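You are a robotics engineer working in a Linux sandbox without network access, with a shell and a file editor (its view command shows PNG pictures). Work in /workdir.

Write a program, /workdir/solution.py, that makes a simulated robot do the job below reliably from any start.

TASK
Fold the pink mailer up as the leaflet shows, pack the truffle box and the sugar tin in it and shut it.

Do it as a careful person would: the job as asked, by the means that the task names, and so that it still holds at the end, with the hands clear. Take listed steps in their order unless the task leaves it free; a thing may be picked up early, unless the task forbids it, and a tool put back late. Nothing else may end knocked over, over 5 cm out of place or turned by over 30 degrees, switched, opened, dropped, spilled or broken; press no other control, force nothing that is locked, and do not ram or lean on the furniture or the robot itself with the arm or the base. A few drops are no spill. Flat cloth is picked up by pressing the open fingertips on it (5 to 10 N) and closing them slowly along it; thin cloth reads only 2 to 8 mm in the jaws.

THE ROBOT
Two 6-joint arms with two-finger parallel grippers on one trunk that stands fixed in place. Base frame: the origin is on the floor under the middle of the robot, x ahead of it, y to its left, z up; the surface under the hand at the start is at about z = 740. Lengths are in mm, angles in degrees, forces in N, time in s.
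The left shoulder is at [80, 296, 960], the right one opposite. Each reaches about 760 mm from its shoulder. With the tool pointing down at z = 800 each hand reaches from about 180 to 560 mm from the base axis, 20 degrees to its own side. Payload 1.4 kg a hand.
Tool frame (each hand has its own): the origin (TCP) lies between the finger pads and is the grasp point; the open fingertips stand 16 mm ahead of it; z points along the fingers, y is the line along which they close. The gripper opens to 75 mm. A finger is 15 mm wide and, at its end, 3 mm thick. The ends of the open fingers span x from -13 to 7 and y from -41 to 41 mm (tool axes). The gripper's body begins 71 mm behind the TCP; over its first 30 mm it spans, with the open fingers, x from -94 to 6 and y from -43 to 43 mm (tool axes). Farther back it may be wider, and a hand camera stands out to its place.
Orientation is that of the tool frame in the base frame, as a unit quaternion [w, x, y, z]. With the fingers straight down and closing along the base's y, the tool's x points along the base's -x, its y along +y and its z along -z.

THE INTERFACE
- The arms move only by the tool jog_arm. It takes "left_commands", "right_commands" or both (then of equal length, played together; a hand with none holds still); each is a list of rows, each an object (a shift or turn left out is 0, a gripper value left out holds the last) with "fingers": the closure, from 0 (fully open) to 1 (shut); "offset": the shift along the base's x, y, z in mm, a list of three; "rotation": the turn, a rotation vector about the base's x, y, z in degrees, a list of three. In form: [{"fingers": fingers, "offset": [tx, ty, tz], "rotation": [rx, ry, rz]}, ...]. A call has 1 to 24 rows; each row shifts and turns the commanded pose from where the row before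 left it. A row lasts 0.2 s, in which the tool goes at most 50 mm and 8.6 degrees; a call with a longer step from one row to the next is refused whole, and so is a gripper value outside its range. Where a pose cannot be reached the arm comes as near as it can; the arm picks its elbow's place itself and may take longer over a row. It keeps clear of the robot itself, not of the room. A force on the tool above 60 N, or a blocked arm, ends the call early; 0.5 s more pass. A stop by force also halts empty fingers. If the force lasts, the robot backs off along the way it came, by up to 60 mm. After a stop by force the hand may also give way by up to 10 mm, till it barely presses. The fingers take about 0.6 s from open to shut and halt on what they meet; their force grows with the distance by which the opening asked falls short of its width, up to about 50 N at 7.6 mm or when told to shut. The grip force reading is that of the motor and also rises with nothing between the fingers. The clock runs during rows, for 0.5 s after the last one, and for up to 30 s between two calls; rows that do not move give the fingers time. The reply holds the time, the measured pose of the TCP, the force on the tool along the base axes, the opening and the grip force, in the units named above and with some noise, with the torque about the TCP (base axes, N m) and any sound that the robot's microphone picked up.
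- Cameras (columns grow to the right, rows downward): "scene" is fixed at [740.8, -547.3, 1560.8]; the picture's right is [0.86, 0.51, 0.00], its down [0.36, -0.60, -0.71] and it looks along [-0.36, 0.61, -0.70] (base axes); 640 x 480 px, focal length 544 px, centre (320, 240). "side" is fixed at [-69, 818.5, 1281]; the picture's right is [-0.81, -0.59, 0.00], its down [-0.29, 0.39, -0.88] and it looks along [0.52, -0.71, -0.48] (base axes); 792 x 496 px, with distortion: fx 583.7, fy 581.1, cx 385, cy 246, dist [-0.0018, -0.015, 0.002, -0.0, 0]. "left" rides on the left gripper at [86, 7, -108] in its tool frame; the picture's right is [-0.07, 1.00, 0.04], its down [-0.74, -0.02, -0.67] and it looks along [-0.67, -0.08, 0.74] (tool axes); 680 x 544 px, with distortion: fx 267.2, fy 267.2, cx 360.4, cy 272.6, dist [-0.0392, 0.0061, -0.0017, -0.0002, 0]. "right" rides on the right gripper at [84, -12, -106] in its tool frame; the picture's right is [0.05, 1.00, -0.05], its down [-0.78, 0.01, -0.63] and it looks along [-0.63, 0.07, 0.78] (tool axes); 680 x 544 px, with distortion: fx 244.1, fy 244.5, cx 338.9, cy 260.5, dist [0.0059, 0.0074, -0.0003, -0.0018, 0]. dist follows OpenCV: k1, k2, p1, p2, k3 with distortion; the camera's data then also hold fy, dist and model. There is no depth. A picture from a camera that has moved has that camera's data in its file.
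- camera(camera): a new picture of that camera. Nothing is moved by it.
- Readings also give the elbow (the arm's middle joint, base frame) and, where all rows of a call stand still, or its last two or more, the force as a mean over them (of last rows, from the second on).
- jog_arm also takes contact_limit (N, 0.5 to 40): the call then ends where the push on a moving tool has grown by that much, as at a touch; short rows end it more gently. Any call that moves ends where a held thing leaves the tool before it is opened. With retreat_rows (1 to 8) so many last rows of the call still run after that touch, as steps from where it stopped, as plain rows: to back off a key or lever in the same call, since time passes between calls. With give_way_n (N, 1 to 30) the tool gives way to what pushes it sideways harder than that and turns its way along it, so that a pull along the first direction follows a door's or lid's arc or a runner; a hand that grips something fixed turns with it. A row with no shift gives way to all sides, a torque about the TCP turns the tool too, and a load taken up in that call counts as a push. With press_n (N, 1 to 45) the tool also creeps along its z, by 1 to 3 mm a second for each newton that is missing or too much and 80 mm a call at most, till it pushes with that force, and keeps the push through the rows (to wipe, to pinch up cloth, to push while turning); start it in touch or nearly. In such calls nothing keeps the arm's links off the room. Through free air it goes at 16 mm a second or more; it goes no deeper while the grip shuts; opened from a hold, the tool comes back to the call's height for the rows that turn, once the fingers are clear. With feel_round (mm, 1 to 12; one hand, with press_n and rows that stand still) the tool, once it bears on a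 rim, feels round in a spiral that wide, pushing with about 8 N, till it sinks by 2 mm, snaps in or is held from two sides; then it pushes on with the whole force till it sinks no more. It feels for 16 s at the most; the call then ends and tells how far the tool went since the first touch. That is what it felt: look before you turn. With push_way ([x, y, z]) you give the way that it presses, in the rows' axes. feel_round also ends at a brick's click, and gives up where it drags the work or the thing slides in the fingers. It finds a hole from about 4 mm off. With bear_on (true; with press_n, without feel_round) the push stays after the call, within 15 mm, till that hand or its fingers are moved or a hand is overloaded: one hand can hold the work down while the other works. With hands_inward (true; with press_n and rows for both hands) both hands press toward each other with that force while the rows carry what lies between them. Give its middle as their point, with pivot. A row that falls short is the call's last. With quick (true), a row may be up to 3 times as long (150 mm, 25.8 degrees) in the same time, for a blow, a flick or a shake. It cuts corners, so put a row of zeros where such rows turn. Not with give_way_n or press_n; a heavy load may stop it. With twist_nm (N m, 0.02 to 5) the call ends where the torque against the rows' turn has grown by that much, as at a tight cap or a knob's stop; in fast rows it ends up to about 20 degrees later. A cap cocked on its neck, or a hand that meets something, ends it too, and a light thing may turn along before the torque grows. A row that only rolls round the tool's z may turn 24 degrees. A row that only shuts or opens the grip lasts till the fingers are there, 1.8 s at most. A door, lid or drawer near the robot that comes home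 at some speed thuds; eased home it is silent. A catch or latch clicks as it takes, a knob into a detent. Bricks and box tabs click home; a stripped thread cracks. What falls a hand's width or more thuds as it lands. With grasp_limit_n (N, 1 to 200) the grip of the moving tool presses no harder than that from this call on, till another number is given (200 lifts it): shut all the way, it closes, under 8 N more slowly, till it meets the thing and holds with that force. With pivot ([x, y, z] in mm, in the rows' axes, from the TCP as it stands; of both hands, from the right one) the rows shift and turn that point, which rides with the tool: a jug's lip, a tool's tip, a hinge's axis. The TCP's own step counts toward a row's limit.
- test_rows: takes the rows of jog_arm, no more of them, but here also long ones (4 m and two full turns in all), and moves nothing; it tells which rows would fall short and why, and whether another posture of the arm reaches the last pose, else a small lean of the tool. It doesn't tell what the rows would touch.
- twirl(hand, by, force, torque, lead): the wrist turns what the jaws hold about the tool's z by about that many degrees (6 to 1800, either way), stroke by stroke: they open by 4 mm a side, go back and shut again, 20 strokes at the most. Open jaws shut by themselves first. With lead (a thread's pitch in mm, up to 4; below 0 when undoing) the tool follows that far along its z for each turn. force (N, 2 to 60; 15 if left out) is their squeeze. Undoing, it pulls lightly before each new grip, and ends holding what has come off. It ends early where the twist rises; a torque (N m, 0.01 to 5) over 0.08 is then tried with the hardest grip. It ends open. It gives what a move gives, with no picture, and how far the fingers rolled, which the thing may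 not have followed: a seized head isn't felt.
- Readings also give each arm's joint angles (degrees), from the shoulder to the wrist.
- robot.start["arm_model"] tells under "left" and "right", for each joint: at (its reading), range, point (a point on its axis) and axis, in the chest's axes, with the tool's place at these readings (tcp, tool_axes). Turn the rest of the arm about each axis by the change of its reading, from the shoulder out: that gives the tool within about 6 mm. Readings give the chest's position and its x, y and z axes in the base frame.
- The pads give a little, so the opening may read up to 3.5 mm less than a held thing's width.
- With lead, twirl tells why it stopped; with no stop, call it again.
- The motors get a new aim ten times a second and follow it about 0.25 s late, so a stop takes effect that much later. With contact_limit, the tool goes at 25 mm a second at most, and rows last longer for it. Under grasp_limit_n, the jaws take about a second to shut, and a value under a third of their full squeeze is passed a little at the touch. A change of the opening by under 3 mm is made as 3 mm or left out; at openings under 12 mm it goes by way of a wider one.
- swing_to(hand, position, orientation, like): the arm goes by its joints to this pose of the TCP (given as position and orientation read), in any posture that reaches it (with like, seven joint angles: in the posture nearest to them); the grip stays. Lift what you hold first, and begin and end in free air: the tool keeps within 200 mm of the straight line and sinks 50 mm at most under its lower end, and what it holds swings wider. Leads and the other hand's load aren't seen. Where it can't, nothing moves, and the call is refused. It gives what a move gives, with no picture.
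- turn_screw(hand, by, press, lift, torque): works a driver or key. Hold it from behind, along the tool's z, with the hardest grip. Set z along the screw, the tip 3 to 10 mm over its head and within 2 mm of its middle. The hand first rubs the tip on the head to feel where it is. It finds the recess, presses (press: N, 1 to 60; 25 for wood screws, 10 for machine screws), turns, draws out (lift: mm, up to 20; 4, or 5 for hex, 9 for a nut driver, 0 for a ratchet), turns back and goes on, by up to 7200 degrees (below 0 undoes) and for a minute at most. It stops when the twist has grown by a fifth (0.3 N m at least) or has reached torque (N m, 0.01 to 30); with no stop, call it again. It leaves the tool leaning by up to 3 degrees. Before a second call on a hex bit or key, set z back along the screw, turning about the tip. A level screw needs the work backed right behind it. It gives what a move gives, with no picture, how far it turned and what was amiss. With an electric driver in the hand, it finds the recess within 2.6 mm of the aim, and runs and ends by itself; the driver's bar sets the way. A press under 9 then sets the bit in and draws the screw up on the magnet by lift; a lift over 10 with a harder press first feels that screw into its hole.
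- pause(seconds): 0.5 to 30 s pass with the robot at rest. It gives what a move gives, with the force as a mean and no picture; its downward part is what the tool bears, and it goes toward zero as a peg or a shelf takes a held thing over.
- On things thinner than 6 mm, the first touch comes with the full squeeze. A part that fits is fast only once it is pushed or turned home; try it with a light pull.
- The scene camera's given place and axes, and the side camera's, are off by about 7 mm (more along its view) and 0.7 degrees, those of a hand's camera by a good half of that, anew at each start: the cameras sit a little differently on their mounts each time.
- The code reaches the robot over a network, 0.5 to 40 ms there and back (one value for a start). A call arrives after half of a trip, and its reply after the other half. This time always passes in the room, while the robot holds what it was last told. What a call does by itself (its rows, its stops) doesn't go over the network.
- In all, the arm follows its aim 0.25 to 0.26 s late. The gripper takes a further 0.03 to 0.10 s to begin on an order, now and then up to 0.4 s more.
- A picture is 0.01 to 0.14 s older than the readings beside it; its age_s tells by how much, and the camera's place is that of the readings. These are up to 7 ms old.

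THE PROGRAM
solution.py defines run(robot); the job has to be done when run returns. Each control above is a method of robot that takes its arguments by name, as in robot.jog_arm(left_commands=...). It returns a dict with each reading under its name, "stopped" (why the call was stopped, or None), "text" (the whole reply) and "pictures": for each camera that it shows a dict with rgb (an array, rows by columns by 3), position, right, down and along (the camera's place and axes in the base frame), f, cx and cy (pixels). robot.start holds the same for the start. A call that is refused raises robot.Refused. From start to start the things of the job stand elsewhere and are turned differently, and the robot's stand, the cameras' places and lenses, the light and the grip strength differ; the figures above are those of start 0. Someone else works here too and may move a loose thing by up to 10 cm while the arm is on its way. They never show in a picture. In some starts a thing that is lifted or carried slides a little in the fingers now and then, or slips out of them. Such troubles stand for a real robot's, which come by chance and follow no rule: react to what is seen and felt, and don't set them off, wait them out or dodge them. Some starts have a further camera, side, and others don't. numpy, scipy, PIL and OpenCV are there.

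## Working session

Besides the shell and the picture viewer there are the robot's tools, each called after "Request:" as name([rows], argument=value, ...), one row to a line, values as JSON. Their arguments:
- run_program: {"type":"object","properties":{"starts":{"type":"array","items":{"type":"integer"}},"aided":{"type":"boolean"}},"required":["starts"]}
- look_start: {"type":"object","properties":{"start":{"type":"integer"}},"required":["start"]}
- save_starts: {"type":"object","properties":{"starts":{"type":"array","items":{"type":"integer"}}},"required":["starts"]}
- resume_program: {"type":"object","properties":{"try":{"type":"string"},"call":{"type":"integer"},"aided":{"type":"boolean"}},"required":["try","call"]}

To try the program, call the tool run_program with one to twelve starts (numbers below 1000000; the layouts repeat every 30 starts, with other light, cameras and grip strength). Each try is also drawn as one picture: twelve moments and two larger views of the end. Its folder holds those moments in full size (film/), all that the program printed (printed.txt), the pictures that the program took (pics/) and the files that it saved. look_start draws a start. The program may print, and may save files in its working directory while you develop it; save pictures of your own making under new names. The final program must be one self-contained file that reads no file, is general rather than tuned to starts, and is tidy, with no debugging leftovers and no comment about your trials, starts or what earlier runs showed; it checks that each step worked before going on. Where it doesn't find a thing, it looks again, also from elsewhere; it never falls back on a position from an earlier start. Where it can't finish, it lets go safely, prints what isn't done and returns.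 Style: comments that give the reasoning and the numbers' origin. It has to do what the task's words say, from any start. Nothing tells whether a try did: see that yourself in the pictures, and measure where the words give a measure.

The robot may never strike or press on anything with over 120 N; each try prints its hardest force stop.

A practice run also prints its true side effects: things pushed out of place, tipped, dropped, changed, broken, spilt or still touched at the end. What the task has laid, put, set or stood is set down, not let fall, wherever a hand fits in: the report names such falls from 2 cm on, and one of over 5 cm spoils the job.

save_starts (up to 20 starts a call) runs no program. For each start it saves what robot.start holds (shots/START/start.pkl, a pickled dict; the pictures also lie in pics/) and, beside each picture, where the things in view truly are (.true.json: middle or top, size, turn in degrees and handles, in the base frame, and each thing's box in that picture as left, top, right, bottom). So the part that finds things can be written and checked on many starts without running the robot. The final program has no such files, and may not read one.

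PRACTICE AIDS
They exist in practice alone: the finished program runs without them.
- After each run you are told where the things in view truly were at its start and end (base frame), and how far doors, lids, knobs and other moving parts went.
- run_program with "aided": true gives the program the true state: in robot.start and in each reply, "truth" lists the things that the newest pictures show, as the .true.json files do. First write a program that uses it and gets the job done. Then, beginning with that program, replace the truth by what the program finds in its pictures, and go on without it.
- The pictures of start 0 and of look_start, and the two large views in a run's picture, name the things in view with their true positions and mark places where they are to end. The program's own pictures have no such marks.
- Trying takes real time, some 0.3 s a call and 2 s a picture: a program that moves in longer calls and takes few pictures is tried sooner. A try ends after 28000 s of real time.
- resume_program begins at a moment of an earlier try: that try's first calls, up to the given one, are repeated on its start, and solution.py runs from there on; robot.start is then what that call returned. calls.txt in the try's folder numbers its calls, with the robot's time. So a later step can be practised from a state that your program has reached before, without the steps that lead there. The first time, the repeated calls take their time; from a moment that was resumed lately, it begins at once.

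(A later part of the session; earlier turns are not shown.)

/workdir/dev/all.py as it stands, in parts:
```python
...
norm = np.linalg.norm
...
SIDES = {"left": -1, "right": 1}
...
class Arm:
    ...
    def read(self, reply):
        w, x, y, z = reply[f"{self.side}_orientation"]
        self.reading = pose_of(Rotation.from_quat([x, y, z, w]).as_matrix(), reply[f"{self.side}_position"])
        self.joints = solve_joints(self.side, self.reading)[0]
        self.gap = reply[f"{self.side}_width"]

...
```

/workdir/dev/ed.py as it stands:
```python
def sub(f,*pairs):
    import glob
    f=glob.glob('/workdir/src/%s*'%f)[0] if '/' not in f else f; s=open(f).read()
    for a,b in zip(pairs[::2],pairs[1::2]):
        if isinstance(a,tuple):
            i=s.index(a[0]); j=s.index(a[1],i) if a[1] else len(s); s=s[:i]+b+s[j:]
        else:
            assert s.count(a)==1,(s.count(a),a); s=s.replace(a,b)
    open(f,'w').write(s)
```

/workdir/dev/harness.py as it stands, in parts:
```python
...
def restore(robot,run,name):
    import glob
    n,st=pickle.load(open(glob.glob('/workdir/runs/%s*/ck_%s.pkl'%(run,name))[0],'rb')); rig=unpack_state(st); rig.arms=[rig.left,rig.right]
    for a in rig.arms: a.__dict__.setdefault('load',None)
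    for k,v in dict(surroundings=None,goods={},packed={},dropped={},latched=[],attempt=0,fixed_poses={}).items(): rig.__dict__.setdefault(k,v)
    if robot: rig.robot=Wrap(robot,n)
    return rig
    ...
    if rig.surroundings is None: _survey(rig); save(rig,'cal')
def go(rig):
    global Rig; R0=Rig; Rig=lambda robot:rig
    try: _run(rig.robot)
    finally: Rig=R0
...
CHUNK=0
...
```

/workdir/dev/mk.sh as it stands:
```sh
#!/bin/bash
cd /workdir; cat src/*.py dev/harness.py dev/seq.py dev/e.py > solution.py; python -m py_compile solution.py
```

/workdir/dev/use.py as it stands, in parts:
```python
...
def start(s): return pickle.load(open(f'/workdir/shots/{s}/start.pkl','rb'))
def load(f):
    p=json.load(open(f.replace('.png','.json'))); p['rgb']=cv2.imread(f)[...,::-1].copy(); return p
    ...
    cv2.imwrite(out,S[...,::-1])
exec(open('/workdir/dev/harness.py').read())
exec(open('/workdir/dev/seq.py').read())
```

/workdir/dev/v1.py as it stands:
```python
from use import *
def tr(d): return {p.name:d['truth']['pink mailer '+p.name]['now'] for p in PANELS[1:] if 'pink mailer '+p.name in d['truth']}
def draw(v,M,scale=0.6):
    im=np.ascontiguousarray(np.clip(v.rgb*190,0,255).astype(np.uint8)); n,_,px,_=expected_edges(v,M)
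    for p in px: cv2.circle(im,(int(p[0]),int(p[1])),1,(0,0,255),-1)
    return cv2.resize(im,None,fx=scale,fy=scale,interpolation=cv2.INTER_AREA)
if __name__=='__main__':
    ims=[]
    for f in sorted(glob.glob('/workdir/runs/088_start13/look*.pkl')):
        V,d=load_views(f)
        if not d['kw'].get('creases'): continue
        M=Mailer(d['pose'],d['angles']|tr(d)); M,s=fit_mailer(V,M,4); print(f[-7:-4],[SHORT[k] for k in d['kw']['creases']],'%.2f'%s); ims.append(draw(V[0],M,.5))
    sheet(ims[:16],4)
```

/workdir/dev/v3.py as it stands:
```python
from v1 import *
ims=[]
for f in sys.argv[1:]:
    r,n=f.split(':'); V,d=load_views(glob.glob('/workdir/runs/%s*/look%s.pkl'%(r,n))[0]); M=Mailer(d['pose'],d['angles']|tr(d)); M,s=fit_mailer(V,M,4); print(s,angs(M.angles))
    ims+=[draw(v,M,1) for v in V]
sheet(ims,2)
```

Request:
run_program(starts=[4,5,19,13], aided=true)

```text
start 4: the program ran to its end; ended at 916 s after 509 calls; force stops 0; side effects: none; picture: runs/104_start4/film.png
truly, at the start (base frame, mm): pink mailer middle [333.0, 15.0, 734.0], turned -102.0 degrees; truffle box middle [288.0, 256.0, 743.0], turned -140.0 degrees; pink mailer inside top [337.0, 14.0, 735.0], turned -102.0 degrees; sugar tin middle [386.0, -351.0, 742.0], turned -141.0 degrees; pink mailer left outer wall middle [360.0, 140.0, 734.0], turned to -0.0 degrees (shut 90.0, open 0.0); pink mailer left wall top middle [367.0, 176.0, 734.0], turned to -0.0 degrees (shut 90.0, open 0.0); pink mailer left inner wall middle [375.0, 211.0, 734.0], turned to -0.0 degrees (shut 90.0, open 0.0); pink mailer left back ear middle [446.0, 110.0, 734.0], turned to 0.0 degrees (shut 90.0, open 0.0); pink mailer left front ear middle [268.0, 148.0, 734.0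], turned to -0.0 degrees (shut 90.0, open 0.0); pink mailer right outer wall middle [306.0, -109.0, 734.0], turned to -0.0 degrees (shut 90.0, open 0.0); pink mailer right wall top middle [299.0, -145.0, 734.0], turned to 0.0 degrees (shut 90.0, open 0.0); pink mailer right inner wall middle [291.0, -180.0, 734.0], turned to 0.0 degrees (shut 90.0, open 0.0); pink mailer right back ear middle [398.0, -117.0, 734.0], turned to 0.0 degrees (shut 90.0, open 0.0); pink mailer back wall middle [424.0, -4.0, 734.0], turned to -0.0 degrees (shut 90.0, open 0.0); pink mailer right front ear middle [220.0, -79.0, 734.0], turned to -0.0 degrees (shut 90.0, open 0.0); pink mailer front wall middle [243.0, 35.0, 734.0], turned to 0.0 degrees (shut 90.0, open 0.0)
truly, at the end (base frame, mm): pink mailer middle [427.0, 2.0, 734.0], turned -94.0 degrees; truffle box middle [464.0, 2.0, 746.0], turned 86.0 degrees; pink mailer inside top [431.0, 2.0, 735.0], turned -94.0 degrees; sugar tin middle [414.0, -10.0, 745.0], turned -55.0 degrees; battery middle [348.0, -421.0, 747.0], turned -29.0 degrees; battery middle [328.0, -457.0, 747.0], turned -29.0 degrees; battery rest middle [338.0, -439.0, 740.0], turned -29.0 degrees; white globe middle [500.0, -358.0, 758.0], turned -16.0 degrees; white globe middle [484.0, -417.0, 758.0], turned -16.0 degrees; copper post middle [195.0, 462.0, 763.0], turned -27.0 degrees; globe holder middle [522.0, -396.0, 738.0], turned -106.0 degrees; white globe middle [559.0, -374.0, 758.0], turned -16.0 degrees; white globe middle [543.0, -434.0, 758.0], turned -16.0 degrees; pink mailer right wall top middle [421.0, -88.0, 801.0], turned to 93.2 degrees (shut 90.0, open 0.0); pink mailer left wall top middle [433.0, 92.0, 800.0], turned to 93.8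 degrees (shut 90.0, open 0.0); pink mailer right lid wing middle [419.0, -77.0, 791.0], turned to 94.8 degrees (shut 90.0, open 0.0)
truly, parts that move: pink mailer left outer wall turns from 90 (shut) to 0 (open) degrees: -0 at the start, -0 to 90.6 on the way, 89.6 at the end; pink mailer left wall top turns from 90 (shut) to 0 (open) degrees: -0 at the start, -0 to 95 on the way, 93.8 at the end; pink mailer left inner wall turns from 90 (shut) to 0 (open) degrees: -0 at the start, -0 to 127.5 on the way, 85.6 at the end; pink mailer left back ear turns from 90 (shut) to 0 (open) degrees: 0 at the start, 0 to 148.1 on the way, 89.5 at the end; pink mailer left front ear turns from 90 (shut) to 0 (open) degrees: -0 at the start, -75.1 to 149.6 on the way, 89.5 at the end; pink mailer right outer wall turns from 90 (shut) to 0 (open) degrees: -0 at the start, -0 to 90.5 on the way, 89.6 at the end; pink mailer right wall top turns from 90 (shut) to 0 (open) degrees: 0 at the start, -0.6 to 94.9 on the way, 93.2 at the end; pink mailer right inner wall turns from 90 (shut) to 0 (open) degrees: 0 at the start, 0 to 128.4 on the way, 86.1 at the end
not done: shut the lid l=70 tf=100
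The mailer is folded, packed and shut.

start 5: the program ran to its end; ended at 1342 s after 763 calls; force stops 0; side effects: none; picture: runs/104_start5/film.png
truly, at the start (base frame, mm): pink mailer middle [503.0, -62.0, 736.0], turned 65.0 degrees; truffle box middle [437.0, 260.0, 746.0], turned -16.0 degrees; pink mailer inside top [500.0, -60.0, 738.0], turned 65.0 degrees; sugar tin middle [369.0, -367.0, 744.0], turned 86.0 degrees; pink mailer right lid wing middle [380.0, 112.0, 736.0], turned to 0.0 degrees (shut 90.0, open 0.0); pink mailer tuck flap middle [257.0, 51.0, 736.0], turned to -0.0 degrees (shut 90.0, open 0.0); pink mailer lid middle [336.0, 15.0, 736.0], turned to -0.0 degrees (shut 90.0, open 0.0); pink mailer right back ear middle [469.0, 82.0, 736.0], turned to -0.0 degrees (shut 90.0, open 0.0); pink mailer back wall middle [419.0, -23.0, 736.0], turned to -0.0 degrees (shut 90.0, open 0.0); pink mailer left lid wing middle [291.0, -83.0, 736.0], turned to 0.0 degrees (shut 90.0, open 0.0); pink mailer left inner wall middle [420.0, -244.0, 736.0], turned to 0.0 degrees (shut 90.0, open 0.0); pink mailer left back ear middle [372.0, -129.0, 736.0], turned to 0.0 degrees (shut 90.0, open 0.0); pink mailer left wall top middle [435.0, -211.0, 736.0], turned to 0.0 degrees (shut 90.0, open 0.0); pink mailer left outer wall middle [450.0, -177.0, 736.0], turned to -0.0 degrees (shut 90.0, open 0.0); copper post middle [367.0, 340.0, 766.0], turned 24.0 degrees; pink mailer right outer wall middle [556.0, 54.0, 736.0], turned to -0.0 degrees (shut 90.0, open 0.0)
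truly, at the end (base frame, mm): pink mailer middle [436.0, -13.0, 736.0], turned -99.0 degrees; truffle box middle [471.0, -13.0, 749.0], turned -99.0 degrees; pink mailer inside top [440.0, -14.0, 738.0], turned -99.0 degrees; sugar tin middle [420.0, -23.0, 747.0], turned 90.0 degrees; copper post middle [367.0, 340.0, 766.0], turned 24.0 degrees; copper post middle [359.0, 445.0, 766.0], turned -48.0 degrees; copper post middle [404.0, 447.0, 766.0], turned -56.0 degrees; copper post middle [315.0, 547.0, 766.0], turned -1.0 degrees; pink mailer right lid wing middle [461.0, -98.0, 862.0], turned to 94.4 degrees (shut 90.0, open 0.0); pink mailer right wall top middle [422.0, -102.0, 803.0], turned to 93.8 degrees (shut 90.0, open 0.0); pink mailer right front ear middle [390.0, -97.0, 769.0], turned to 89.5 degrees (shut 90.0, open 0.0); pink mailer right outer wall middle [422.0, -105.0, 770.0], turned to 89.6 degrees (shut 90.0, open 0.0); pink mailer right inner wall middle [423.0, -98.0, 770.0], turned to 85.6 degrees (shut 90.0, open 0.0); pink mailer right back ear middle [455.0, -107.0, 769.0], turned to 89.5 degrees (shut 90.0, open 0.0); pink mailer left wall top middle [450.0, 76.0, 803.0], turned to 93.6 degrees (shut 90.0, open 0.0); pink mailer left lid wing middle [488.0, 71.0, 862.0], turned to 68.7 degrees (shut 90.0, open 0.0)
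truly, parts that move: pink mailer right lid wing turns from 90 (shut) to 0 (open) degrees: 0 at the start, -0.5 to 160.1 on the way, 94.4 at the end; pink mailer tuck flap turns from 90 (shut) to 0 (open) degrees: -0 at the start, -0 to -0 on the way, -0 at the end; pink mailer lid turns from 90 (shut) to 0 (open) degrees: -0 at the start, -4.3 to 0.6 on the way, -1.3 at the end; pink mailer right back ear turns from 90 (shut) to 0 (open) degrees: -0 at the start, -0 to 148 on the way, 89.5 at the end; pink mailer back wall turns from 90 (shut) to 0 (open) degrees: -0 at the start, -0.8 to 92.3 on the way, 89.3 at the end; pink mailer left lid wing turns from 90 (shut) to 0 (open) degrees: 0 at the start, -0.1 to 112.9 on the way, 68.7 at the end; pink mailer left inner wall turns from 90 (shut) to 0 (open) degrees: 0 at the start, 0 to 120.1 on the way, 85.8 at the end; pink mailer left back ear turns from 90 (shut) to 0 (open) degrees: 0 at the start, 0 to 159.5 on the way, 89.5 at the end
not done: fold the front wall fw=84 lfe=-4 rfe=-5
not done: fold the right lid wing rlw=56
not done: fold the right lid wing rlw=65
not done: fold the right lid wing l=-1 rlw=69
not done: fold the right lid wing rlw=70
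not done: fold the left lid wing l=-2 llw=60
not done: fold the left lid wing l=-2 llw=68
not done: fold the left lid wing l=-2 llw=68
not done: fold the left lid wing l=-2 llw=69
not done: fold the left lid wing l=-2 llw=71
Giving up: 5 attempts to fold the left lid wing have failed. Not done: fold the left lid wing, fold the tuck flap, shut the lid.

start 19: the program ran to its end; ended at 1090 s after 610 calls; force stops 0; side effects: none; picture: runs/104_start19/film.png
truly, at the start (base frame, mm): pink mailer middle [485.0, -52.0, 741.0], turned -122.0 degrees; truffle box middle [491.0, 223.0, 751.0], turned 176.0 degrees; pink mailer inside top [488.0, -54.0, 742.0], turned -122.0 degrees; sugar tin middle [465.0, -319.0, 749.0], turned 62.0 degrees; battery middle [258.0, -553.0, 755.0], turned -112.0 degrees; battery middle [297.0, -569.0, 755.0], turned -112.0 degrees; battery rest middle [277.0, -561.0, 747.0], turned -112.0 degrees; white globe middle [397.0, -532.0, 765.0], turned 18.0 degrees; pink mailer front wall middle [407.0, -4.0, 741.0], turned to 0.0 degrees (shut 90.0, open 0.0); white globe middle [416.0, -590.0, 765.0], turned 18.0 degrees; pink mailer right front ear middle [346.0, -103.0, 741.0], turned to -0.0 degrees (shut 90.0, open 0.0); white globe middle [455.0, -512.0, 765.0], turned 18.0 degrees; pink mailer left front ear middle [469.0, 95.0, 741.0], turned to -0.0 degrees (shut 90.0, open 0.0); globe holder middle [436.0, -551.0, 745.0], turned -72.0 degrees; white globe middle [474.0, -570.0, 765.0], turned 18.0 degrees; pink mailer right outer wall middle [418.0, -160.0, 741.0], turned to -0.0 degrees (shut 90.0, open 0.0)
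truly, at the end (base frame, mm): pink mailer middle [423.0, 15.0, 741.0], turned -89.0 degrees; truffle box middle [456.0, 13.0, 754.0], turned 91.0 degrees; pink mailer inside top [427.0, 15.0, 742.0], turned -89.0 degrees; sugar tin middle [407.0, -4.0, 752.0], turned 67.0 degrees; copper post middle [498.0, 345.0, 770.0], turned -65.0 degrees; white globe middle [397.0, -532.0, 765.0], turned 18.0 degrees; white globe middle [455.0, -512.0, 765.0], turned 18.0 degrees; pink mailer left lid wing middle [452.0, 96.0, 865.0], turned to 93.7 degrees (shut 90.0, open 0.0); pink mailer left wall top middle [421.0, 105.0, 808.0], turned to 93.7 degrees (shut 90.0, open 0.0); pink mailer right lid wing middle [455.0, -65.0, 865.0], turned to 94.1 degrees (shut 90.0, open 0.0); pink mailer right wall top middle [424.0, -75.0, 808.0], turned to 93.6 degrees (shut 90.0, open 0.0); pink mailer left front ear middle [388.0, 104.0, 773.0], turned to 89.5 degrees (shut 90.0, open 0.0); battery middle [258.0, -553.0, 755.0], turned -112.0 degrees; pink mailer left outer wall middle [421.0, 108.0, 775.0], turned to 89.6 degrees (shut 90.0, open 0.0); battery middle [297.0, -569.0, 755.0], turned -112.0 degrees; globe holder middle [436.0, -551.0, 745.0], turned -72.0 degrees
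truly, parts that move: pink mailer front wall turns from 90 (shut) to 0 (open) degrees: 0 at the start, 0 to 160.4 on the way, 89.5 at the end; pink mailer right front ear turns from 90 (shut) to 0 (open) degrees: -0 at the start, -75.7 to 149.5 on the way, 89.5 at the end; pink mailer left front ear turns from 90 (shut) to 0 (open) degrees: -0 at the start, -75.7 to 149.7 on the way, 89.5 at the end; pink mailer right outer wall turns from 90 (shut) to 0 (open) degrees: -0 at the start, -0 to 90.4 on the way, 89.6 at the end; pink mailer right inner wall turns from 90 (shut) to 0 (open) degrees: 0 at the start, 0 to 122.3 on the way, 85.8 at the end; pink mailer right wall top turns from 90 (shut) to 0 (open) degrees: 0 at the start, 0 to 94.9 on the way, 93.6 at the end; pink mailer right back ear turns from 90 (shut) to 0 (open) degrees: 0 at the start, 0 to 158.6 on the way, 89.5 at the end; pink mailer left outer wall turns from 90 (shut) to 0 (open) degrees: -0 at the start, -0 to 90.4 on the way, 89.6 at the end
not done: fold the right lid wing rlw=62
not done: fold the tuck flap l=3 tf=43
Could not shut the lid: the hands find no room.
Could not shut the lid: the hands find no room.
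Could not shut the lid: the hands find no room.
Could not shut the lid: the hands find no room.
Could not shut the lid: the hands find no room.
Giving up: 5 attempts to shut the lid have failed. Not done: shut the lid.

start 13: the program ran to its end; ended at 1120 s after 600 calls; force stops 0; side effects: none; picture: runs/104_start13/film.png
truly, at the start (base frame, mm): pink mailer middle [412.0, 200.0, 737.0], turned -68.0 degrees; truffle box middle [496.0, 504.0, 747.0], turned 157.0 degrees; pink mailer inside top [416.0, 202.0, 738.0], turned -68.0 degrees; sugar tin middle [649.0, -118.0, 744.0], turned -13.0 degrees; copper post middle [240.0, 666.0, 766.0], turned -37.0 degrees; copper post middle [281.0, 595.0, 766.0], turned -32.0 degrees; battery middle [482.0, -380.0, 750.0], turned -73.0 degrees; battery rest middle [501.0, -375.0, 743.0], turned -73.0 degrees; copper post middle [249.0, 780.0, 766.0], turned 69.0 degrees; battery middle [520.0, -369.0, 750.0], turned -73.0 degrees; copper post middle [179.0, 807.0, 766.0], turned -10.0 degrees; marquee heart middle [599.0, -525.0, 748.0], turned -87.0 degrees; napkin holder middle [435.0, 789.0, 750.0], turned -75.0 degrees; pink mailer left inner wall middle [336.0, 385.0, 737.0], turned to -0.0 degrees (shut 90.0, open 0.0); white globe middle [663.0, -269.0, 760.0], turned 14.0 degrees; white globe middle [649.0, -212.0, 760.0], turned 14.0 degrees
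truly, at the end (base frame, mm): pink mailer middle [449.0, 7.0, 737.0], turned -77.0 degrees; truffle box middle [481.0, 15.0, 750.0], turned 103.0 degrees; pink mailer inside top [452.0, 8.0, 738.0], turned -77.0 degrees; sugar tin middle [435.0, -14.0, 747.0], turned -27.0 degrees; battery middle [482.0, -380.0, 750.0], turned -73.0 degrees; battery rest middle [501.0, -375.0, 743.0], turned -73.0 degrees; battery middle [520.0, -369.0, 750.0], turned -73.0 degrees; pink mailer left lid wing middle [432.0, 85.0, 827.0], turned to 96.3 degrees (shut 90.0, open 0.0); pink mailer left wall top middle [429.0, 95.0, 804.0], turned to 94.7 degrees (shut 90.0, open 0.0); pink mailer left outer wall middle [428.0, 98.0, 771.0], turned to 89.6 degrees (shut 90.0, open 0.0); copper post middle [281.0, 595.0, 766.0], turned -32.0 degrees; pink mailer left inner wall middle [429.0, 91.0, 770.0], turned to 84.7 degrees (shut 90.0, open 0.0); pink mailer right lid wing middle [467.0, -71.0, 827.0], turned to 94.3 degrees (shut 90.0, open 0.0); pink mailer right wall top middle [468.0, -81.0, 804.0], turned to 92.9 degrees (shut 90.0, open 0.0); pink mailer right outer wall middle [469.0, -84.0, 771.0], turned to 89.6 degrees (shut 90.0, open 0.0); pink mailer right inner wall middle [468.0, -77.0, 771.0], turned to 86.5 degrees (shut 90.0, open 0.0)
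truly, parts that move: pink mailer left inner wall turns from 90 (shut) to 0 (open) degrees: -0 at the start, -0.1 to 128.3 on the way, 84.7 at the end; pink mailer left wall top turns from 90 (shut) to 0 (open) degrees: -0 at the start, -0.2 to 95.1 on the way, 94.7 at the end; pink mailer left outer wall turns from 90 (shut) to 0 (open) degrees: -0 at the start, -0 to 90.5 on the way, 89.6 at the end; pink mailer left front ear turns from 90 (shut) to 0 (open) degrees: -0 at the start, -76.1 to 149.4 on the way, 89.5 at the end; pink mailer left back ear turns from 90 (shut) to 0 (open) degrees: 0 at the start, 0 to 161.8 on the way, 89.5 at the end; pink mailer front wall turns from 90 (shut) to 0 (open) degrees: 0 at the start, 0 to 160.5 on the way, 90.6 at the end; pink mailer back wall turns from 90 (shut) to 0 (open) degrees: -0 at the start, -0 to 90.6 on the way, 89.8 at the end; pink mailer left lid wing turns from 90 (shut) to 0 (open) degrees: 0 at the start, 0 to 163.4 on the way, 96.3 at the end
not done: fold the left front ear fw=81 lfe=-34
not done: fold the left front ear fw=96 lfe=5
not done: shut the lid l=61 tf=64
not done: shut the lid l=59 tf=70
Could not shut the lid: the hands find no room.
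Could not shut the lid: the hands find no room.
Could not shut the lid: the hands find no room.
Giving up: 5 attempts to shut the lid have failed. Not done: shut the lid.
```

```bash
cd /workdir; cat > dev/lg.sh <<'E'
#!/bin/bash
# lg.sh RUN FROM [TO] : log between two patterns, lid angles only
awk -v a="$2" -v b="${3:-zzzz}" '$0~a{p=1} p&&$0~b{exit} p' /workdir/runs/$1*/log.txt | sed -E "s/ (${HIDE:-fw|bw|[lr][fb]e|[lr]ow|[lr]wt|[lr]iw})=-?[0-9]+//g" | grep -v "^ ('\| room [0-9]\| travel" | cut -c1-150
E
chmod +x dev/lg.sh; dev/lg.sh 104_start5 'right lid wing 0' 'right lid wing 2'; dev/lg.sh 104_start5 'right lid wing 4' 'left lid wing 1'; echo; dev/lg.sh 104_start19 'right lid wing 0' 'right lid wing 1';  dev/lg.sh 104_start19 'tuck flap 0' 'shut the lid 1'; echo;  dev/lg.sh 104_start13 'tuck flap 0' 'shut the lid 2'; echo; dev/lg.sh 104_start4 'tuck flap 0'
```

```text
== fold the right lid wing 0
#474 look rl 0.75 [424.9 -3.3] -92.7
 #475 hold l [-85.1 -19.9 70. ] err [0.9 2.1 1.5] push [-0.1 -0.1 -18.1] w 44.3
 #477 r [123.4 59.3 124.4] err [-0.6 -0.8 -1.6] push [0.3 0. 0.1] w 2.2
 #477 l [-84.5 -19.7 70.2] err [1.5 2.3 1.7] push [-0.3 -0.1 -18. ] w 44.3
 #479 TRUE [420, 5, 736] -92
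 #480 r [79. 15.1 126.1] err [-4.5 -3.1 -0.7] push [0.3 1.8 -1.2] w 2.2
 #482 TRUE [422, 6, 736] -91 rlw=87
 #484 r [37.8 49. 132. ] err [-1.5 5.9 5.6] push [-1.1 1.7 -1.3] w 24.1
 #486 TRUE [438, 31, 736] -74 l=-1 rlw=101
#491 look rl 0.83 [442.3 25.1] -74.9 l=-0(-0) rlw=56(-1)
 #492 TRUE [439, 31, 736] -74 rlw=58
route [(array([418., 0.]), -90)]
#495 look l 0.70 [444.6 26.7] -74.0
#501 look l 0.86 [412.7 3.7] -89.8(-0)
== fold the right lid wing 1
#505 look rl 0.78 [411.7 3.6] -89.9
 #506 hold l [-83.9 -17.9 70.7] err [2.1 4.1 2.2] push [-0.2 -0.1 -18. ] w 44.6
 #508 r [104. 24.8 125.6] err [-1.5 0.5 -0.5] push [1.4 -1.9 1.7] w 2.2
 #508 l [-83. -18.2 70.7] err [3. 3.8 2.2] push [-0.6 -0.1 -17.6] w 44.6
 #510 TRUE [407, 9, 736] -90 rlw=55
 #511 r [82.6 17.6 126.2] err [-0.8 0.5 0.1] push [-0.4 0.8 -1.2] w 2.2
 #513 TRUE [407, 9, 736] -90 rlw=88
 #515 r [36.9 47.3 131.9] err [-2.4 5.3 5.8] push [-0.9 1.7 -1.1] w 24.1
 #517 TRUE [425, 27, 736] -74 l=-2 rlw=115
#522 look rl 0.83 [428.7 23. ] -74.5 l=0(-0) rlw=65(+1)
 #523 TRUE [425, 27, 736] -74 rlw=64
route [(array([418., 0.]), -90)]
#526 look l 0.82 [430.9 23.9] -73.8
#532 look l 0.87 [415.1 -1.1] -90.2(-0)
== fold the right lid wing 4
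#597 look rl 0.87 [415.4 -1.9] -90.4
 #598 hold l [-84.9 -20.1 71.1] err [1.1 1.9 2.6] push [0.1 0. -18.5] w 43.6
 #600 r [94.8 21.1 128.2] err [-1.3 1.6 2.1] push [0.2 -0.4 -0.1] w 2.2
 #600 l [-84.5 -20.3 71.2] err [1.5 1.7 2.7] push [0. 0. -18.4] w 43.6
 #602 TRUE [411, 4, 736] -90 rlw=70
 #603 r [81.3 18. 128.7] err [-2.1 0.8 2.6] push [-0. 0.7 -1.4] w 2.2
 #605 TRUE [411, 4, 736] -90 rlw=87
 #607 r [35.7 46.3 129.6] err [-3.6 4.3 3.6] push [-0.6 1.6 -0.6] w 24.1
 #609 TRUE [411, 4, 736] -90 l=-4 rlw=160
#614 look rl 0.82 [415.7 0.2] -90.4 l=-2(-1) rlw=96(+1)
 #615 TRUE [411, 4, 736] -90 l=-2 rlw=94
== fold the left lid wing 0
#620 look lr 0.82 [416. 1.3] -90.4
 #621 hold r [84.2 -21.2 69.3] err [-1.8 0.8 0.8] push [0.5 -0.1 -17.9] w 43.9
 #623 l [-123.3 60.8 126.3] err [0.7 -0.5 0.4] push [-0.1 0.1 -0.1] w 2.2
 #623 r [84.4 -21.2 69.3] err [-1.6 0.8 0.8] push [0.5 -0.1 -18. ] w 43.9
 #625 TRUE [411, 2, 736] -90 rlw=94
 #626 l [-78.7 16.7 128. ] err [4.7 -2.7 0.4] push [-0.1 2.5 -2.2] w 2.2
 #628 TRUE [413, 2, 736] -91 l=-1 llw=87 rlw=94
 #630 l [-39.7 49.5 132.8] err [-0.4 5.4 6.2] push [1.2 1.9 -0.8] w 24.1
 #632 TRUE [425, -21, 736] -106 l=-2 llw=101 rlw=119
#637 look lr 0.82 [434.1 -19.1] -104.3 l=-2(-1) llw=60(+2)
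 #638 TRUE [431, -15, 736] -104 l=-1 llw=58 rlw=101
route [(array([418., 0.]), -90)]
#641 look r 0.88 [436.1 -16. ] -105.2
#647 look r 0.87 [412. -0.2] -90.2(+0)

== fold the right lid wing 0
#417 look rl 0.82 [434.3 -6.5] -89.4
 #418 hold l [-82.2 -22.3 70.8] err [3.8 -0.3 2.3] push [-1. 0.1 -16.9] w 44.5
 #420 r [123. 58.8 123.8] err [-1. -0.7 -2.2] push [0.9 -0.6 1.2] w 2.2
 #420 l [-82.9 -22. 70.9] err [3.1 0. 2.4] push [-0.7 0.1 -17.3] w 44.5
 #422 TRUE [437, 5, 741] -89
 #423 r [80.6 15. 124.2] err [-2.9 -2.5 -2.1] push [0.3 1. -0.2] w 2.0
 #425 TRUE [437, 6, 741] -88 rlw=87
 #427 r [39. 49.1 132.3] err [-0.2 6.8 6.1] push [-0.9 0.9 0.3] w 24.1
 #429 TRUE [453, 29, 741] -72 l=-2 rlw=105
#434 look rl 0.83 [450.5 18. ] -73.5 l=0(-0) rlw=62(+1)
 #435 TRUE [453, 29, 741] -72 l=1 rlw=61
route [(array([422., 0.]), -90)]
#438 look l 0.69 [451.3 20.2] -72.8
#444 look l 0.75 [421.3 0.4] -88.9(-0)
== fold the tuck flap 0
#495 look rl 0.83 [420.7 2.5] -89.0
 #496 hold l [-83. -30.4 71.8] err [3. -0.4 3.3] push [-0.5 0.2 -18.1] w 44.0
 #498 r [19.7 66.2 219.5] err [-0.3 0.8 -4.2] push [0.4 -0.1 0.6] w 2.2
 #498 l [-82.8 -30.5 71.8] err [3.2 -0.5 3.3] push [-0.7 0.2 -17.9] w 44.0
 #500 TRUE [423, 12, 741] -89 l=-2 llw=94 rlw=94
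 #501 r [22.4 19.9 192.4] err [2.4 -3.1 0.3] push [-4.3 5.8 -1.2] w 2.2
 #503 TRUE [423, 12, 741] -88 l=2 tf=74 llw=94 rlw=94
 #505 r [22.5 23.3 189.9] err [2.5 2.9 23.7] push [-3.2 5.1 -5.5] w 24.1
 #507 TRUE [423, 12, 741] -88 l=5 tf=75 llw=94 rlw=94
#512 look rl 0.82 [421. 3.2] -89.7 l=3(+1) tf=43(-0)
 #513 TRUE [423, 12, 741] -89 l=2 tf=43 llw=94 rlw=94
== fold the tuck flap 1
#517 look rl 0.65 [419.8 5. ] -89.5
 #518 hold l [-82.7 -32.3 71.3] err [3.3 -2.3 2.8] push [-0.9 0.3 -17.6] w 44.0
 #520 r [20.1 21.8 211.9] err [0.1 -0.9 1. ] push [-0.8 0.9 -0.8] w 2.0
 #520 l [-82.7 -32.2 71.4] err [3.3 -2.2 2.9] push [-0.8 0.3 -17.9] w 44.0
 #522 TRUE [422, 15, 741] -89 l=2 tf=43 llw=94 rlw=94
 #523 r [20.5 11.9 195.6] err [0.5 -0.7 1.8] push [-1.8 1.8 -0.8] w 2.0
 #525 TRUE [423, 15, 741] -89 l=2 tf=70 llw=94 rlw=94
 #527 r [21.8 14.2 176.4] err [1.8 3. 14.3] push [-2. 3.5 -4.4] w 24.1
 #529 TRUE [423, 15, 741] -89 l=4 tf=104 llw=94 rlw=94
#534 look rl 0.82 [420.9 6.2] -90.1 l=3(+1) tf=61(+0)
 #535 TRUE [423, 15, 741] -89 l=2 tf=61 llw=94 rlw=94
== shut the lid 0
 room -5 set_up
TROUBLE the hands find no room run do_job act close_lid set_up choose
 #536 TRUE [423, 15, 741] -89 l=2 tf=61 llw=94 rlw=94
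#550 look lr 0.87 [420.6 5.8] -90.0 l=3(+1) tf=60(-0)

== fold the tuck flap 0
#510 look rl 0.83 [434.7 -3.9] -90.7
 #511 hold l [-81.8 -20.5 72. ] err [4.2 1.5 3.5] push [-1.1 -0.1 -17.8] w 44.3
 #513 r [19.5 66.7 223.1] err [-0.5 -0.1 -0.5] push [0.3 -0. -0.4] w 2.2
 #513 l [-82.2 -20.4 72.2] err [3.8 1.6 3.7] push [-0.8 -0. -18.1] w 44.3
 #515 TRUE [417, -6, 737] -91 l=-1 tf=-1 llw=96 rlw=94
 #516 r [20. 23.4 192. ] err [0. -0.7 -0.4] push [-0.5 1. -0.2] w 2.2
 #518 TRUE [418, -6, 737] -91 tf=76 llw=96 rlw=94
 #520 r [21. 22.8 172.6] err [1. 1.6 6.2] push [-0.7 2.5 -3.9] w 24.1
 #522 TRUE [418, -6, 737] -91 tf=111 llw=96 rlw=94
#527 look rl 0.83 [435.5 -3.9] -90.5 l=-0(-1) tf=71(+6)
 #528 TRUE [418, -6, 737] -91 l=1 tf=65 llw=96 rlw=94
== shut the lid 0
#533 look rl 0.73 [433.4 -2.9] -90.5
 #534 hold l [-85.9 -27.8 72.7] err [2.6 2.2 4.2] push [0.1 0.2 -18.8] w 44.3
#542 look rl 0.86 [436.1 -2.3] -90.0 l=61(+0) tf=64(+1)
 #543 TRUE [419, -5, 737] -90 l=61 tf=63 llw=96 rlw=94
== shut the lid 1
#547 look rl 0.52 [436.3 -1.9] -89.7
 #548 hold l [-84.7 -29.2 71.9] err [3.8 0.8 3.4] push [-0.8 0.2 -17.8] w 44.3
#556 look rl 0.88 [461.7 10. ] -77.0 l=59(-1) tf=70(+2)
 #557 TRUE [447, 8, 737] -77 l=60 tf=68 llw=102 rlw=94
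route [(array([426., 0.]), -90)]
 room -19 lead_to
TROUBLE the hands find no room go run do_job settle lead_to choose
#570 look lr 0.96 [466.4 9.3] -76.9 l=46(+1) tf=65(-1)
route [(array([426., 0.]), -90)]
 room -23 lead_to
TROUBLE the hands find no room go run do_job settle lead_to choose
#583 look lr 0.96 [466.5 9.2] -77.0 l=46(+1) tf=65(-1)
route [(array([426., 0.]), -90)]
 room -23 lead_to
TROUBLE the hands find no room go run do_job settle lead_to choose
#596 look lr 0.96 [466.5 9.3] -77.0 l=46(+1) tf=65(-1)
TROUBLE 5 attempts to shut the lid have failed <module> run main go run do_job

== fold the tuck flap 0
#458 look rl 0.81 [423.7 3.8] -89.3
 #459 hold l [-83.4 -21.1 70.1] err [2.6 0.9 1.6] push [-1. -0.1 -17.4] w 44.0
 #461 r [21.2 65.5 221.8] err [1.2 -1.2 -1.8] push [-0.2 0.2 -0.1] w 1.9
 #461 l [-83.4 -21. 70.2] err [2.6 1. 1.7] push [-0.9 -0.1 -17.4] w 44.0
 #463 TRUE [433, 7, 734] -88 l=-1 tf=-1 llw=97 rlw=95
 #464 r [22.1 22.7 190.5] err [2.1 -1.4 -1.9] push [-1.3 2.1 -0.3] w 1.9
 #466 TRUE [433, 7, 734] -88 l=-2 tf=78 llw=97 rlw=95
 #468 r [22.8 23.7 172.2] err [2.8 2.4 5.7] push [-0.4 1.1 -3.3] w 24.4
 #470 TRUE [434, 7, 734] -88 l=-1 tf=111 llw=97 rlw=95
#475 look rl 0.86 [422.9 1.8] -89.2 l=-1(-1) tf=66(+1)
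 #476 TRUE [434, 7, 734] -88 tf=65 llw=97 rlw=95
== shut the lid 0
#481 look rl 0.84 [425.3 3.8] -88.8
 #482 hold l [-85.9 -31.8 69.2] err [2.6 -1.8 0.7] push [-1.2 0.1 -17.1] w 44.0
#490 look rl 0.72 [424. 2.6] -90.3 l=70(-2) tf=100(-0)
 #491 TRUE [435, 6, 734] -89 l=72 tf=100 llw=97 rlw=95
== shut the lid 1
#495 look rl 0.68 [423.4 1.4] -90.4
 #496 hold l [-86.2 -31. 69.8] err [2.3 -1. 1.3] push [-0.7 0.1 -17.7] w 44.0
#503 look rl 0.71 [416. -1.3] -94.6 l=89(+14) tf=86(-13)
 #504 TRUE [427, 2, 734] -94 l=76 tf=100 llw=97 rlw=95
```

```bash
cd /workdir/dev; python v3.py 104_start4:490 104_start4:503 104_start13:542; python - <<'E'
import cv2
im=cv2.imread('m.png'); h,w=544,680
t=[im[r*h:(r+1)*h,c*w:(c+1)*w] for r in range(5) for c in range(2)][:9]
import numpy as np
cv2.imwrite('m.png',cv2.resize(np.vstack([np.hstack(t[i:i+3]) for i in (0,3,6)]),None,fx=.7,fy=.7,interpolation=cv2.INTER_AREA))
E
```

```text
0.7598870056497176 fw=88 bw=90 l=72 tf=100 lfe=90 lbe=90 low=90 lwt=94 liw=86 llw=97 rfe=90 rbe=90 row=90 rwt=93 riw=90 rlw=95
0.75 fw=88 bw=90 l=76 tf=100 lfe=90 lbe=90 low=90 lwt=94 liw=86 llw=97 rfe=90 rbe=90 row=90 rwt=93 riw=90 rlw=95
0.8989637305699482 fw=91 bw=90 l=61 tf=63 lfe=90 lbe=90 low=90 lwt=95 liw=85 llw=96 rfe=90 rbe=90 row=90 rwt=93 riw=90 rlw=94
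```

View /workdir/dev/m.png

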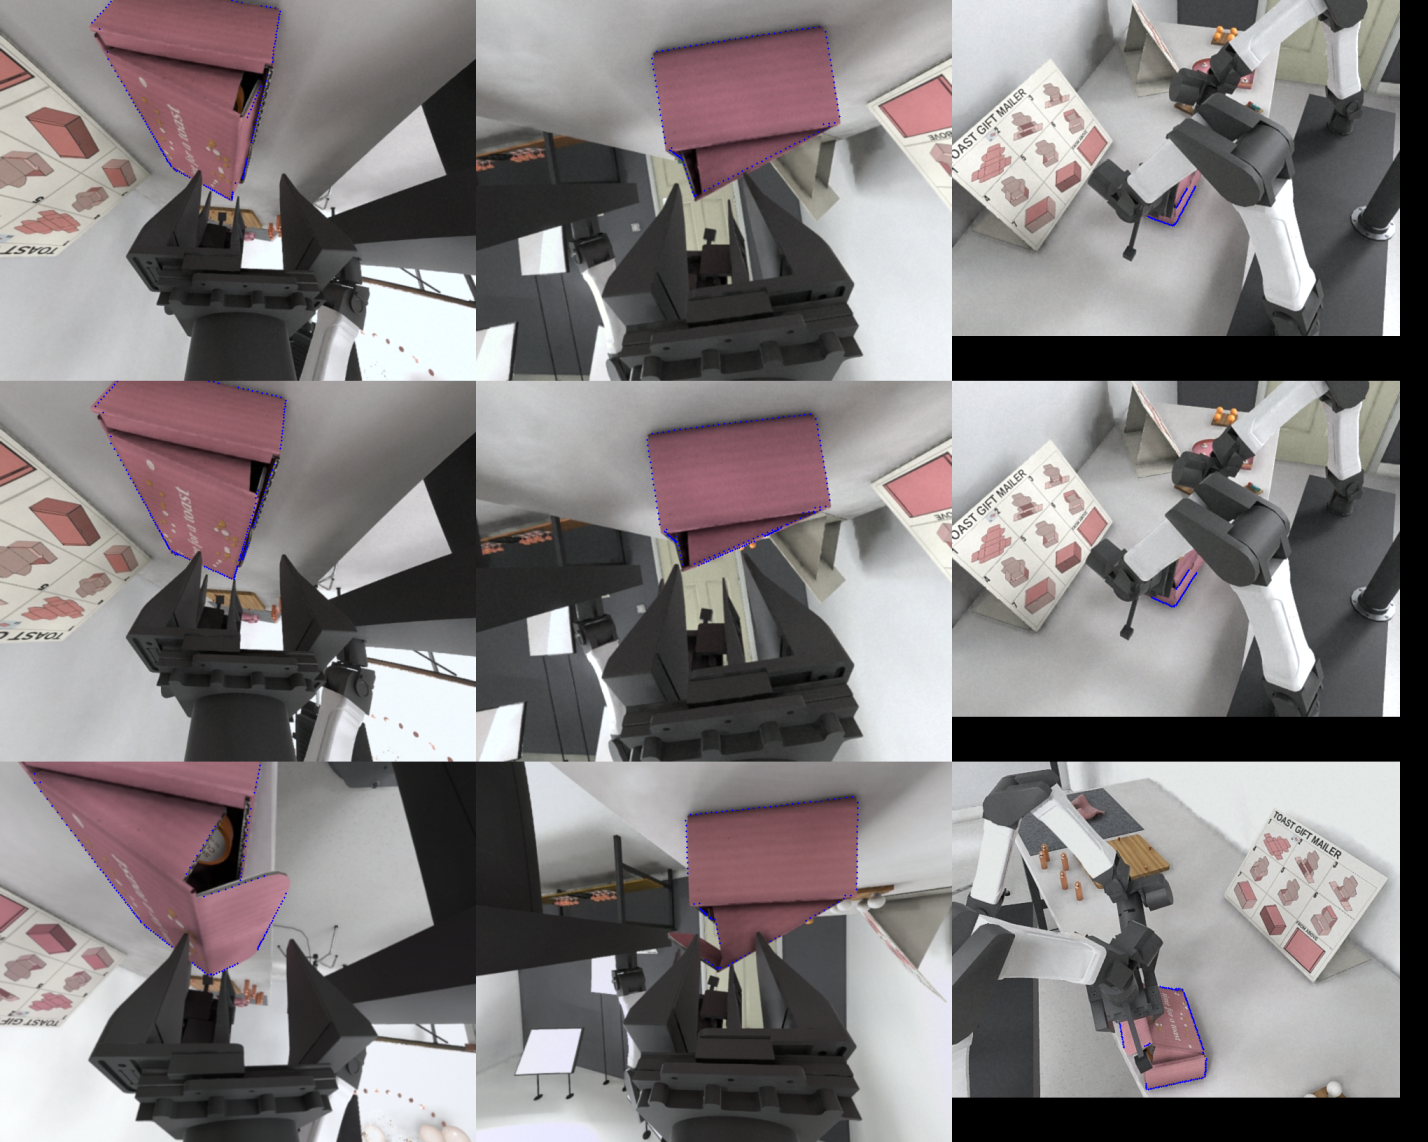

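```bash
cd /workdir/dev; grep -h 'pst\|fllw\|ftf' ../runs/104_start{4,13,19,5}/cks.txt | tr '\n' ';'; cat >> harness.py <<'E'
def auto(robot,*cands):
    "restores the checkpoint whose arms stand as the robot's do now"
    import glob
    best=None
    for c in cands:
        for f in glob.glob('/workdir/runs/%s*/ck_%s.pkl'%tuple(c.split(':'))):
            rig=restore(robot,f.split('/')[-2]+'/../'+f.split('/')[-2],f.split('ck_')[-1][:-4]) if 0 else None
            n,st=pickle.load(open(f,'rb')); d=sum(norm(st[s]['reading'][:3,3]-robot.start[s+'_position']) for s in SIDES)
            if best is None or d<best[0]: best=(d,f)
    assert best[0]<6,best
    return restore(robot,best[1].split('/')[-2]+'/',best[1].split('ck_')[-1][:-4])
E
sed -i "s#glob.glob('/workdir/runs/%s\*/ck_%s.pkl'%(run,name))#glob.glob('/workdir/runs/%s/ck_%s.pkl'%(run+'*'*(run[-1]!='/'),name))#" harness.py
cat > e.py <<'E'
def main(robot):
    global CHUNK,UNTIL; CHUNK=3; UNTIL='sl'
    go(auto(robot,'104:ftf'))
E
cat > p.py <<'E'
from ed import sub
sub('/workdir/dev/harness.py','''def go(rig):
''','''def go(rig):
    for a in rig.arms: a.read(rig.robot.start)
''')
E
python p.py; ./mk.sh
```

```text
pst 407 732;fllw 453 802;ftf 476 840;pst 459 848;fllw 505 919;ftf 528 958;pst 412 743;fllw 489 864;ftf 513 908;ftf1 535 937;pst 469 857;fllw 638 1130;fllw1 669 1180;fllw2 699 1229;fllw3 729 1279;fllw4 759 1328;
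```

Request:
resume_program(try="104_start4", call=476, aided=true)

```text
start 4: the program ran to its end; ended at 883 s after 33 calls; force stops 0; side effects: none; picture: runs/105_start4/film.png
truly, at the start (base frame, mm): pink mailer middle [333.0, 15.0, 734.0], turned -102.0 degrees; truffle box middle [288.0, 256.0, 743.0], turned -140.0 degrees; pink mailer inside top [337.0, 14.0, 735.0], turned -102.0 degrees; sugar tin middle [386.0, -351.0, 742.0], turned -141.0 degrees; pink mailer left outer wall middle [360.0, 140.0, 734.0], turned to -0.0 degrees (shut 90.0, open 0.0); pink mailer left wall top middle [367.0, 176.0, 734.0], turned to -0.0 degrees (shut 90.0, open 0.0); pink mailer left inner wall middle [375.0, 211.0, 734.0], turned to -0.0 degrees (shut 90.0, open 0.0); pink mailer left back ear middle [446.0, 110.0, 734.0], turned to 0.0 degrees (shut 90.0, open 0.0); pink mailer left front ear middle [268.0, 148.0, 734.0], turned to -0.0 degrees (shut 90.0, open 0.0); pink mailer right outer wall middle [306.0, -109.0, 734.0], turned to -0.0 degrees (shut 90.0, open 0.0); pink mailer right wall top middle [299.0, -145.0, 734.0], turned to 0.0 degrees (shut 90.0, open 0.0); pink mailer right inner wall middle [291.0, -180.0, 734.0], turned to 0.0 degrees (shut 90.0, open 0.0); pink mailer right back ear middle [398.0, -117.0, 734.0], turned to 0.0 degrees (shut 90.0, open 0.0); pink mailer back wall middle [424.0, -4.0, 734.0], turned to -0.0 degrees (shut 90.0, open 0.0); pink mailer right front ear middle [220.0, -79.0, 734.0], turned to -0.0 degrees (shut 90.0, open 0.0); pink mailer front wall middle [243.0, 35.0, 734.0], turned to 0.0 degrees (shut 90.0, open 0.0)
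truly, at the end (base frame, mm): pink mailer middle [421.0, -1.0, 734.0], turned -97.0 degrees; truffle box middle [457.0, -4.0, 746.0], turned 83.0 degrees; pink mailer inside top [425.0, -2.0, 735.0], turned -97.0 degrees; sugar tin middle [407.0, -13.0, 745.0], turned -58.0 degrees; pink mailer left wall top middle [432.0, 88.0, 801.0], turned to 93.2 degrees (shut 90.0, open 0.0); pink mailer left lid wing middle [429.0, 78.0, 786.0], turned to 96.8 degrees (shut 90.0, open 0.0); pink mailer left front ear middle [398.0, 92.0, 766.0], turned to 89.5 degrees (shut 90.0, open 0.0); pink mailer lid middle [424.0, -1.0, 810.0], turned to 80.9 degrees (shut 90.0, open 0.0); pink mailer tuck flap middle [366.0, 6.0, 790.0], turned to 96.5 degrees (shut 90.0, open 0.0); pink mailer left outer wall middle [432.0, 92.0, 767.0], turned to 89.6 degrees (shut 90.0, open 0.0); pink mailer left inner wall middle [431.0, 85.0, 767.0], turned to 86.2 degrees (shut 90.0, open 0.0); pink mailer right wall top middle [410.0, -91.0, 801.0], turned to 93.4 degrees (shut 90.0, open 0.0); pink mailer right lid wing middle [410.0, -80.0, 786.0], turned to 94.8 degrees (shut 90.0, open 0.0); pink mailer left back ear middle [464.0, 84.0, 766.0], turned to 89.5 degrees (shut 90.0, open 0.0); pink mailer front wall middle [361.0, 6.0, 767.0], turned to 88.6 degrees (shut 90.0, open 0.0); pink mailer right front ear middle [377.0, -86.0, 766.0], turned to 89.5 degrees (shut 90.0, open 0.0)
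truly, parts that move: pink mailer left outer wall turns from 90 (shut) to 0 (open) degrees: -0 at the start, -0 to 90.6 on the way, 89.6 at the end; pink mailer left wall top turns from 90 (shut) to 0 (open) degrees: -0 at the start, -0 to 95 on the way, 93.2 at the end; pink mailer left inner wall turns from 90 (shut) to 0 (open) degrees: -0 at the start, -0 to 127.5 on the way, 86.2 at the end; pink mailer left back ear turns from 90 (shut) to 0 (open) degrees: 0 at the start, 0 to 148.1 on the way, 89.5 at the end; pink mailer left front ear turns from 90 (shut) to 0 (open) degrees: -0 at the start, -75.1 to 149.6 on the way, 89.5 at the end; pink mailer right outer wall turns from 90 (shut) to 0 (open) degrees: -0 at the start, -0 to 90.5 on the way, 89.6 at the end; pink mailer right wall top turns from 90 (shut) to 0 (open) degrees: 0 at the start, -0.6 to 94.9 on the way, 93.4 at the end; pink mailer right inner wall turns from 90 (shut) to 0 (open) degrees: 0 at the start, 0 to 128.4 on the way, 86 at the end
not done: shut the lid l=78 tf=102
```

Request:
resume_program(try="104_start13", call=528, aided=true)

```text
start 13: the program ran to its end; ended at 1000 s after 33 calls; force stops 0; side effects: gift lid is still touched; picture: runs/106_start13/film.png
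truly, at the start (base frame, mm): pink mailer middle [412.0, 200.0, 737.0], turned -68.0 degrees; truffle box middle [496.0, 504.0, 747.0], turned 157.0 degrees; pink mailer inside top [416.0, 202.0, 738.0], turned -68.0 degrees; sugar tin middle [649.0, -118.0, 744.0], turned -13.0 degrees; copper post middle [240.0, 666.0, 766.0], turned -37.0 degrees; copper post middle [281.0, 595.0, 766.0], turned -32.0 degrees; battery middle [482.0, -380.0, 750.0], turned -73.0 degrees; battery rest middle [501.0, -375.0, 743.0], turned -73.0 degrees; copper post middle [249.0, 780.0, 766.0], turned 69.0 degrees; battery middle [520.0, -369.0, 750.0], turned -73.0 degrees; copper post middle [179.0, 807.0, 766.0], turned -10.0 degrees; marquee heart middle [599.0, -525.0, 748.0], turned -87.0 degrees; napkin holder middle [435.0, 789.0, 750.0], turned -75.0 degrees; pink mailer left inner wall middle [336.0, 385.0, 737.0], turned to -0.0 degrees (shut 90.0, open 0.0); white globe middle [663.0, -269.0, 760.0], turned 14.0 degrees; white globe middle [649.0, -212.0, 760.0], turned 14.0 degrees
truly, at the end (base frame, mm): pink mailer middle [418.0, -5.0, 737.0], turned -91.0 degrees; truffle box middle [451.0, -6.0, 750.0], turned 89.0 degrees; sugar tin middle [400.0, -22.0, 747.0], turned -42.0 degrees; pink mailer tuck flap middle [355.0, -4.0, 854.0], turned to 65.0 degrees (shut 90.0, open 0.0); pink mailer left lid wing middle [415.0, 74.0, 816.0], turned to 96.3 degrees (shut 90.0, open 0.0); pink mailer left wall top middle [419.0, 85.0, 804.0], turned to 93.8 degrees (shut 90.0, open 0.0); pink mailer left front ear middle [387.0, 85.0, 769.0], turned to 89.5 degrees (shut 90.0, open 0.0); pink mailer left outer wall middle [419.0, 88.0, 771.0], turned to 89.6 degrees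 (shut 90.0, open 0.0); pink mailer left inner wall middle [419.0, 81.0, 770.0], turned to 85.6 degrees (shut 90.0, open 0.0); pink mailer lid middle [428.0, -5.0, 836.0], turned to 54.3 degrees (shut 90.0, open 0.0); pink mailer right lid wing middle [413.0, -85.0, 816.0], turned to 94.4 degrees (shut 90.0, open 0.0); pink mailer left back ear middle [451.0, 84.0, 769.0], turned to 89.5 degrees (shut 90.0, open 0.0); pink mailer front wall middle [359.0, -4.0, 770.0], turned to 90.6 degrees (shut 90.0, open 0.0); pink mailer right wall top middle [417.0, -95.0, 804.0], turned to 92.9 degrees (shut 90.0, open 0.0); pink mailer right front ear middle [384.0, -95.0, 769.0], turned to 89.5 degrees (shut 90.0, open 0.0); pink mailer right inner wall middle [417.0, -92.0, 771.0], turned to 86.5 degrees (shut 90.0, open 0.0)
truly, parts that move: pink mailer left inner wall turns from 90 (shut) to 0 (open) degrees: -0 at the start, -0.1 to 128.3 on the way, 85.6 at the end; pink mailer left wall top turns from 90 (shut) to 0 (open) degrees: -0 at the start, -0.2 to 95 on the way, 93.8 at the end; pink mailer left outer wall turns from 90 (shut) to 0 (open) degrees: -0 at the start, -0 to 90.5 on the way, 89.6 at the end; pink mailer left front ear turns from 90 (shut) to 0 (open) degrees: -0 at the start, -76.1 to 149.4 on the way, 89.5 at the end; pink mailer left back ear turns from 90 (shut) to 0 (open) degrees: 0 at the start, 0 to 161.8 on the way, 89.5 at the end; pink mailer front wall turns from 90 (shut) to 0 (open) degrees: 0 at the start, 0 to 160.5 on the way, 90.6 at the end; pink mailer back wall turns from 90 (shut) to 0 (open) degrees: -0 at the start, -0 to 91.1 on the way, 91.1 at the end; pink mailer left lid wing turns from 90 (shut) to 0 (open) degrees: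 0 at the start, 0 to 163.4 on the way, 96.3 at the end
not done: shut the lid l=46 tf=83
```

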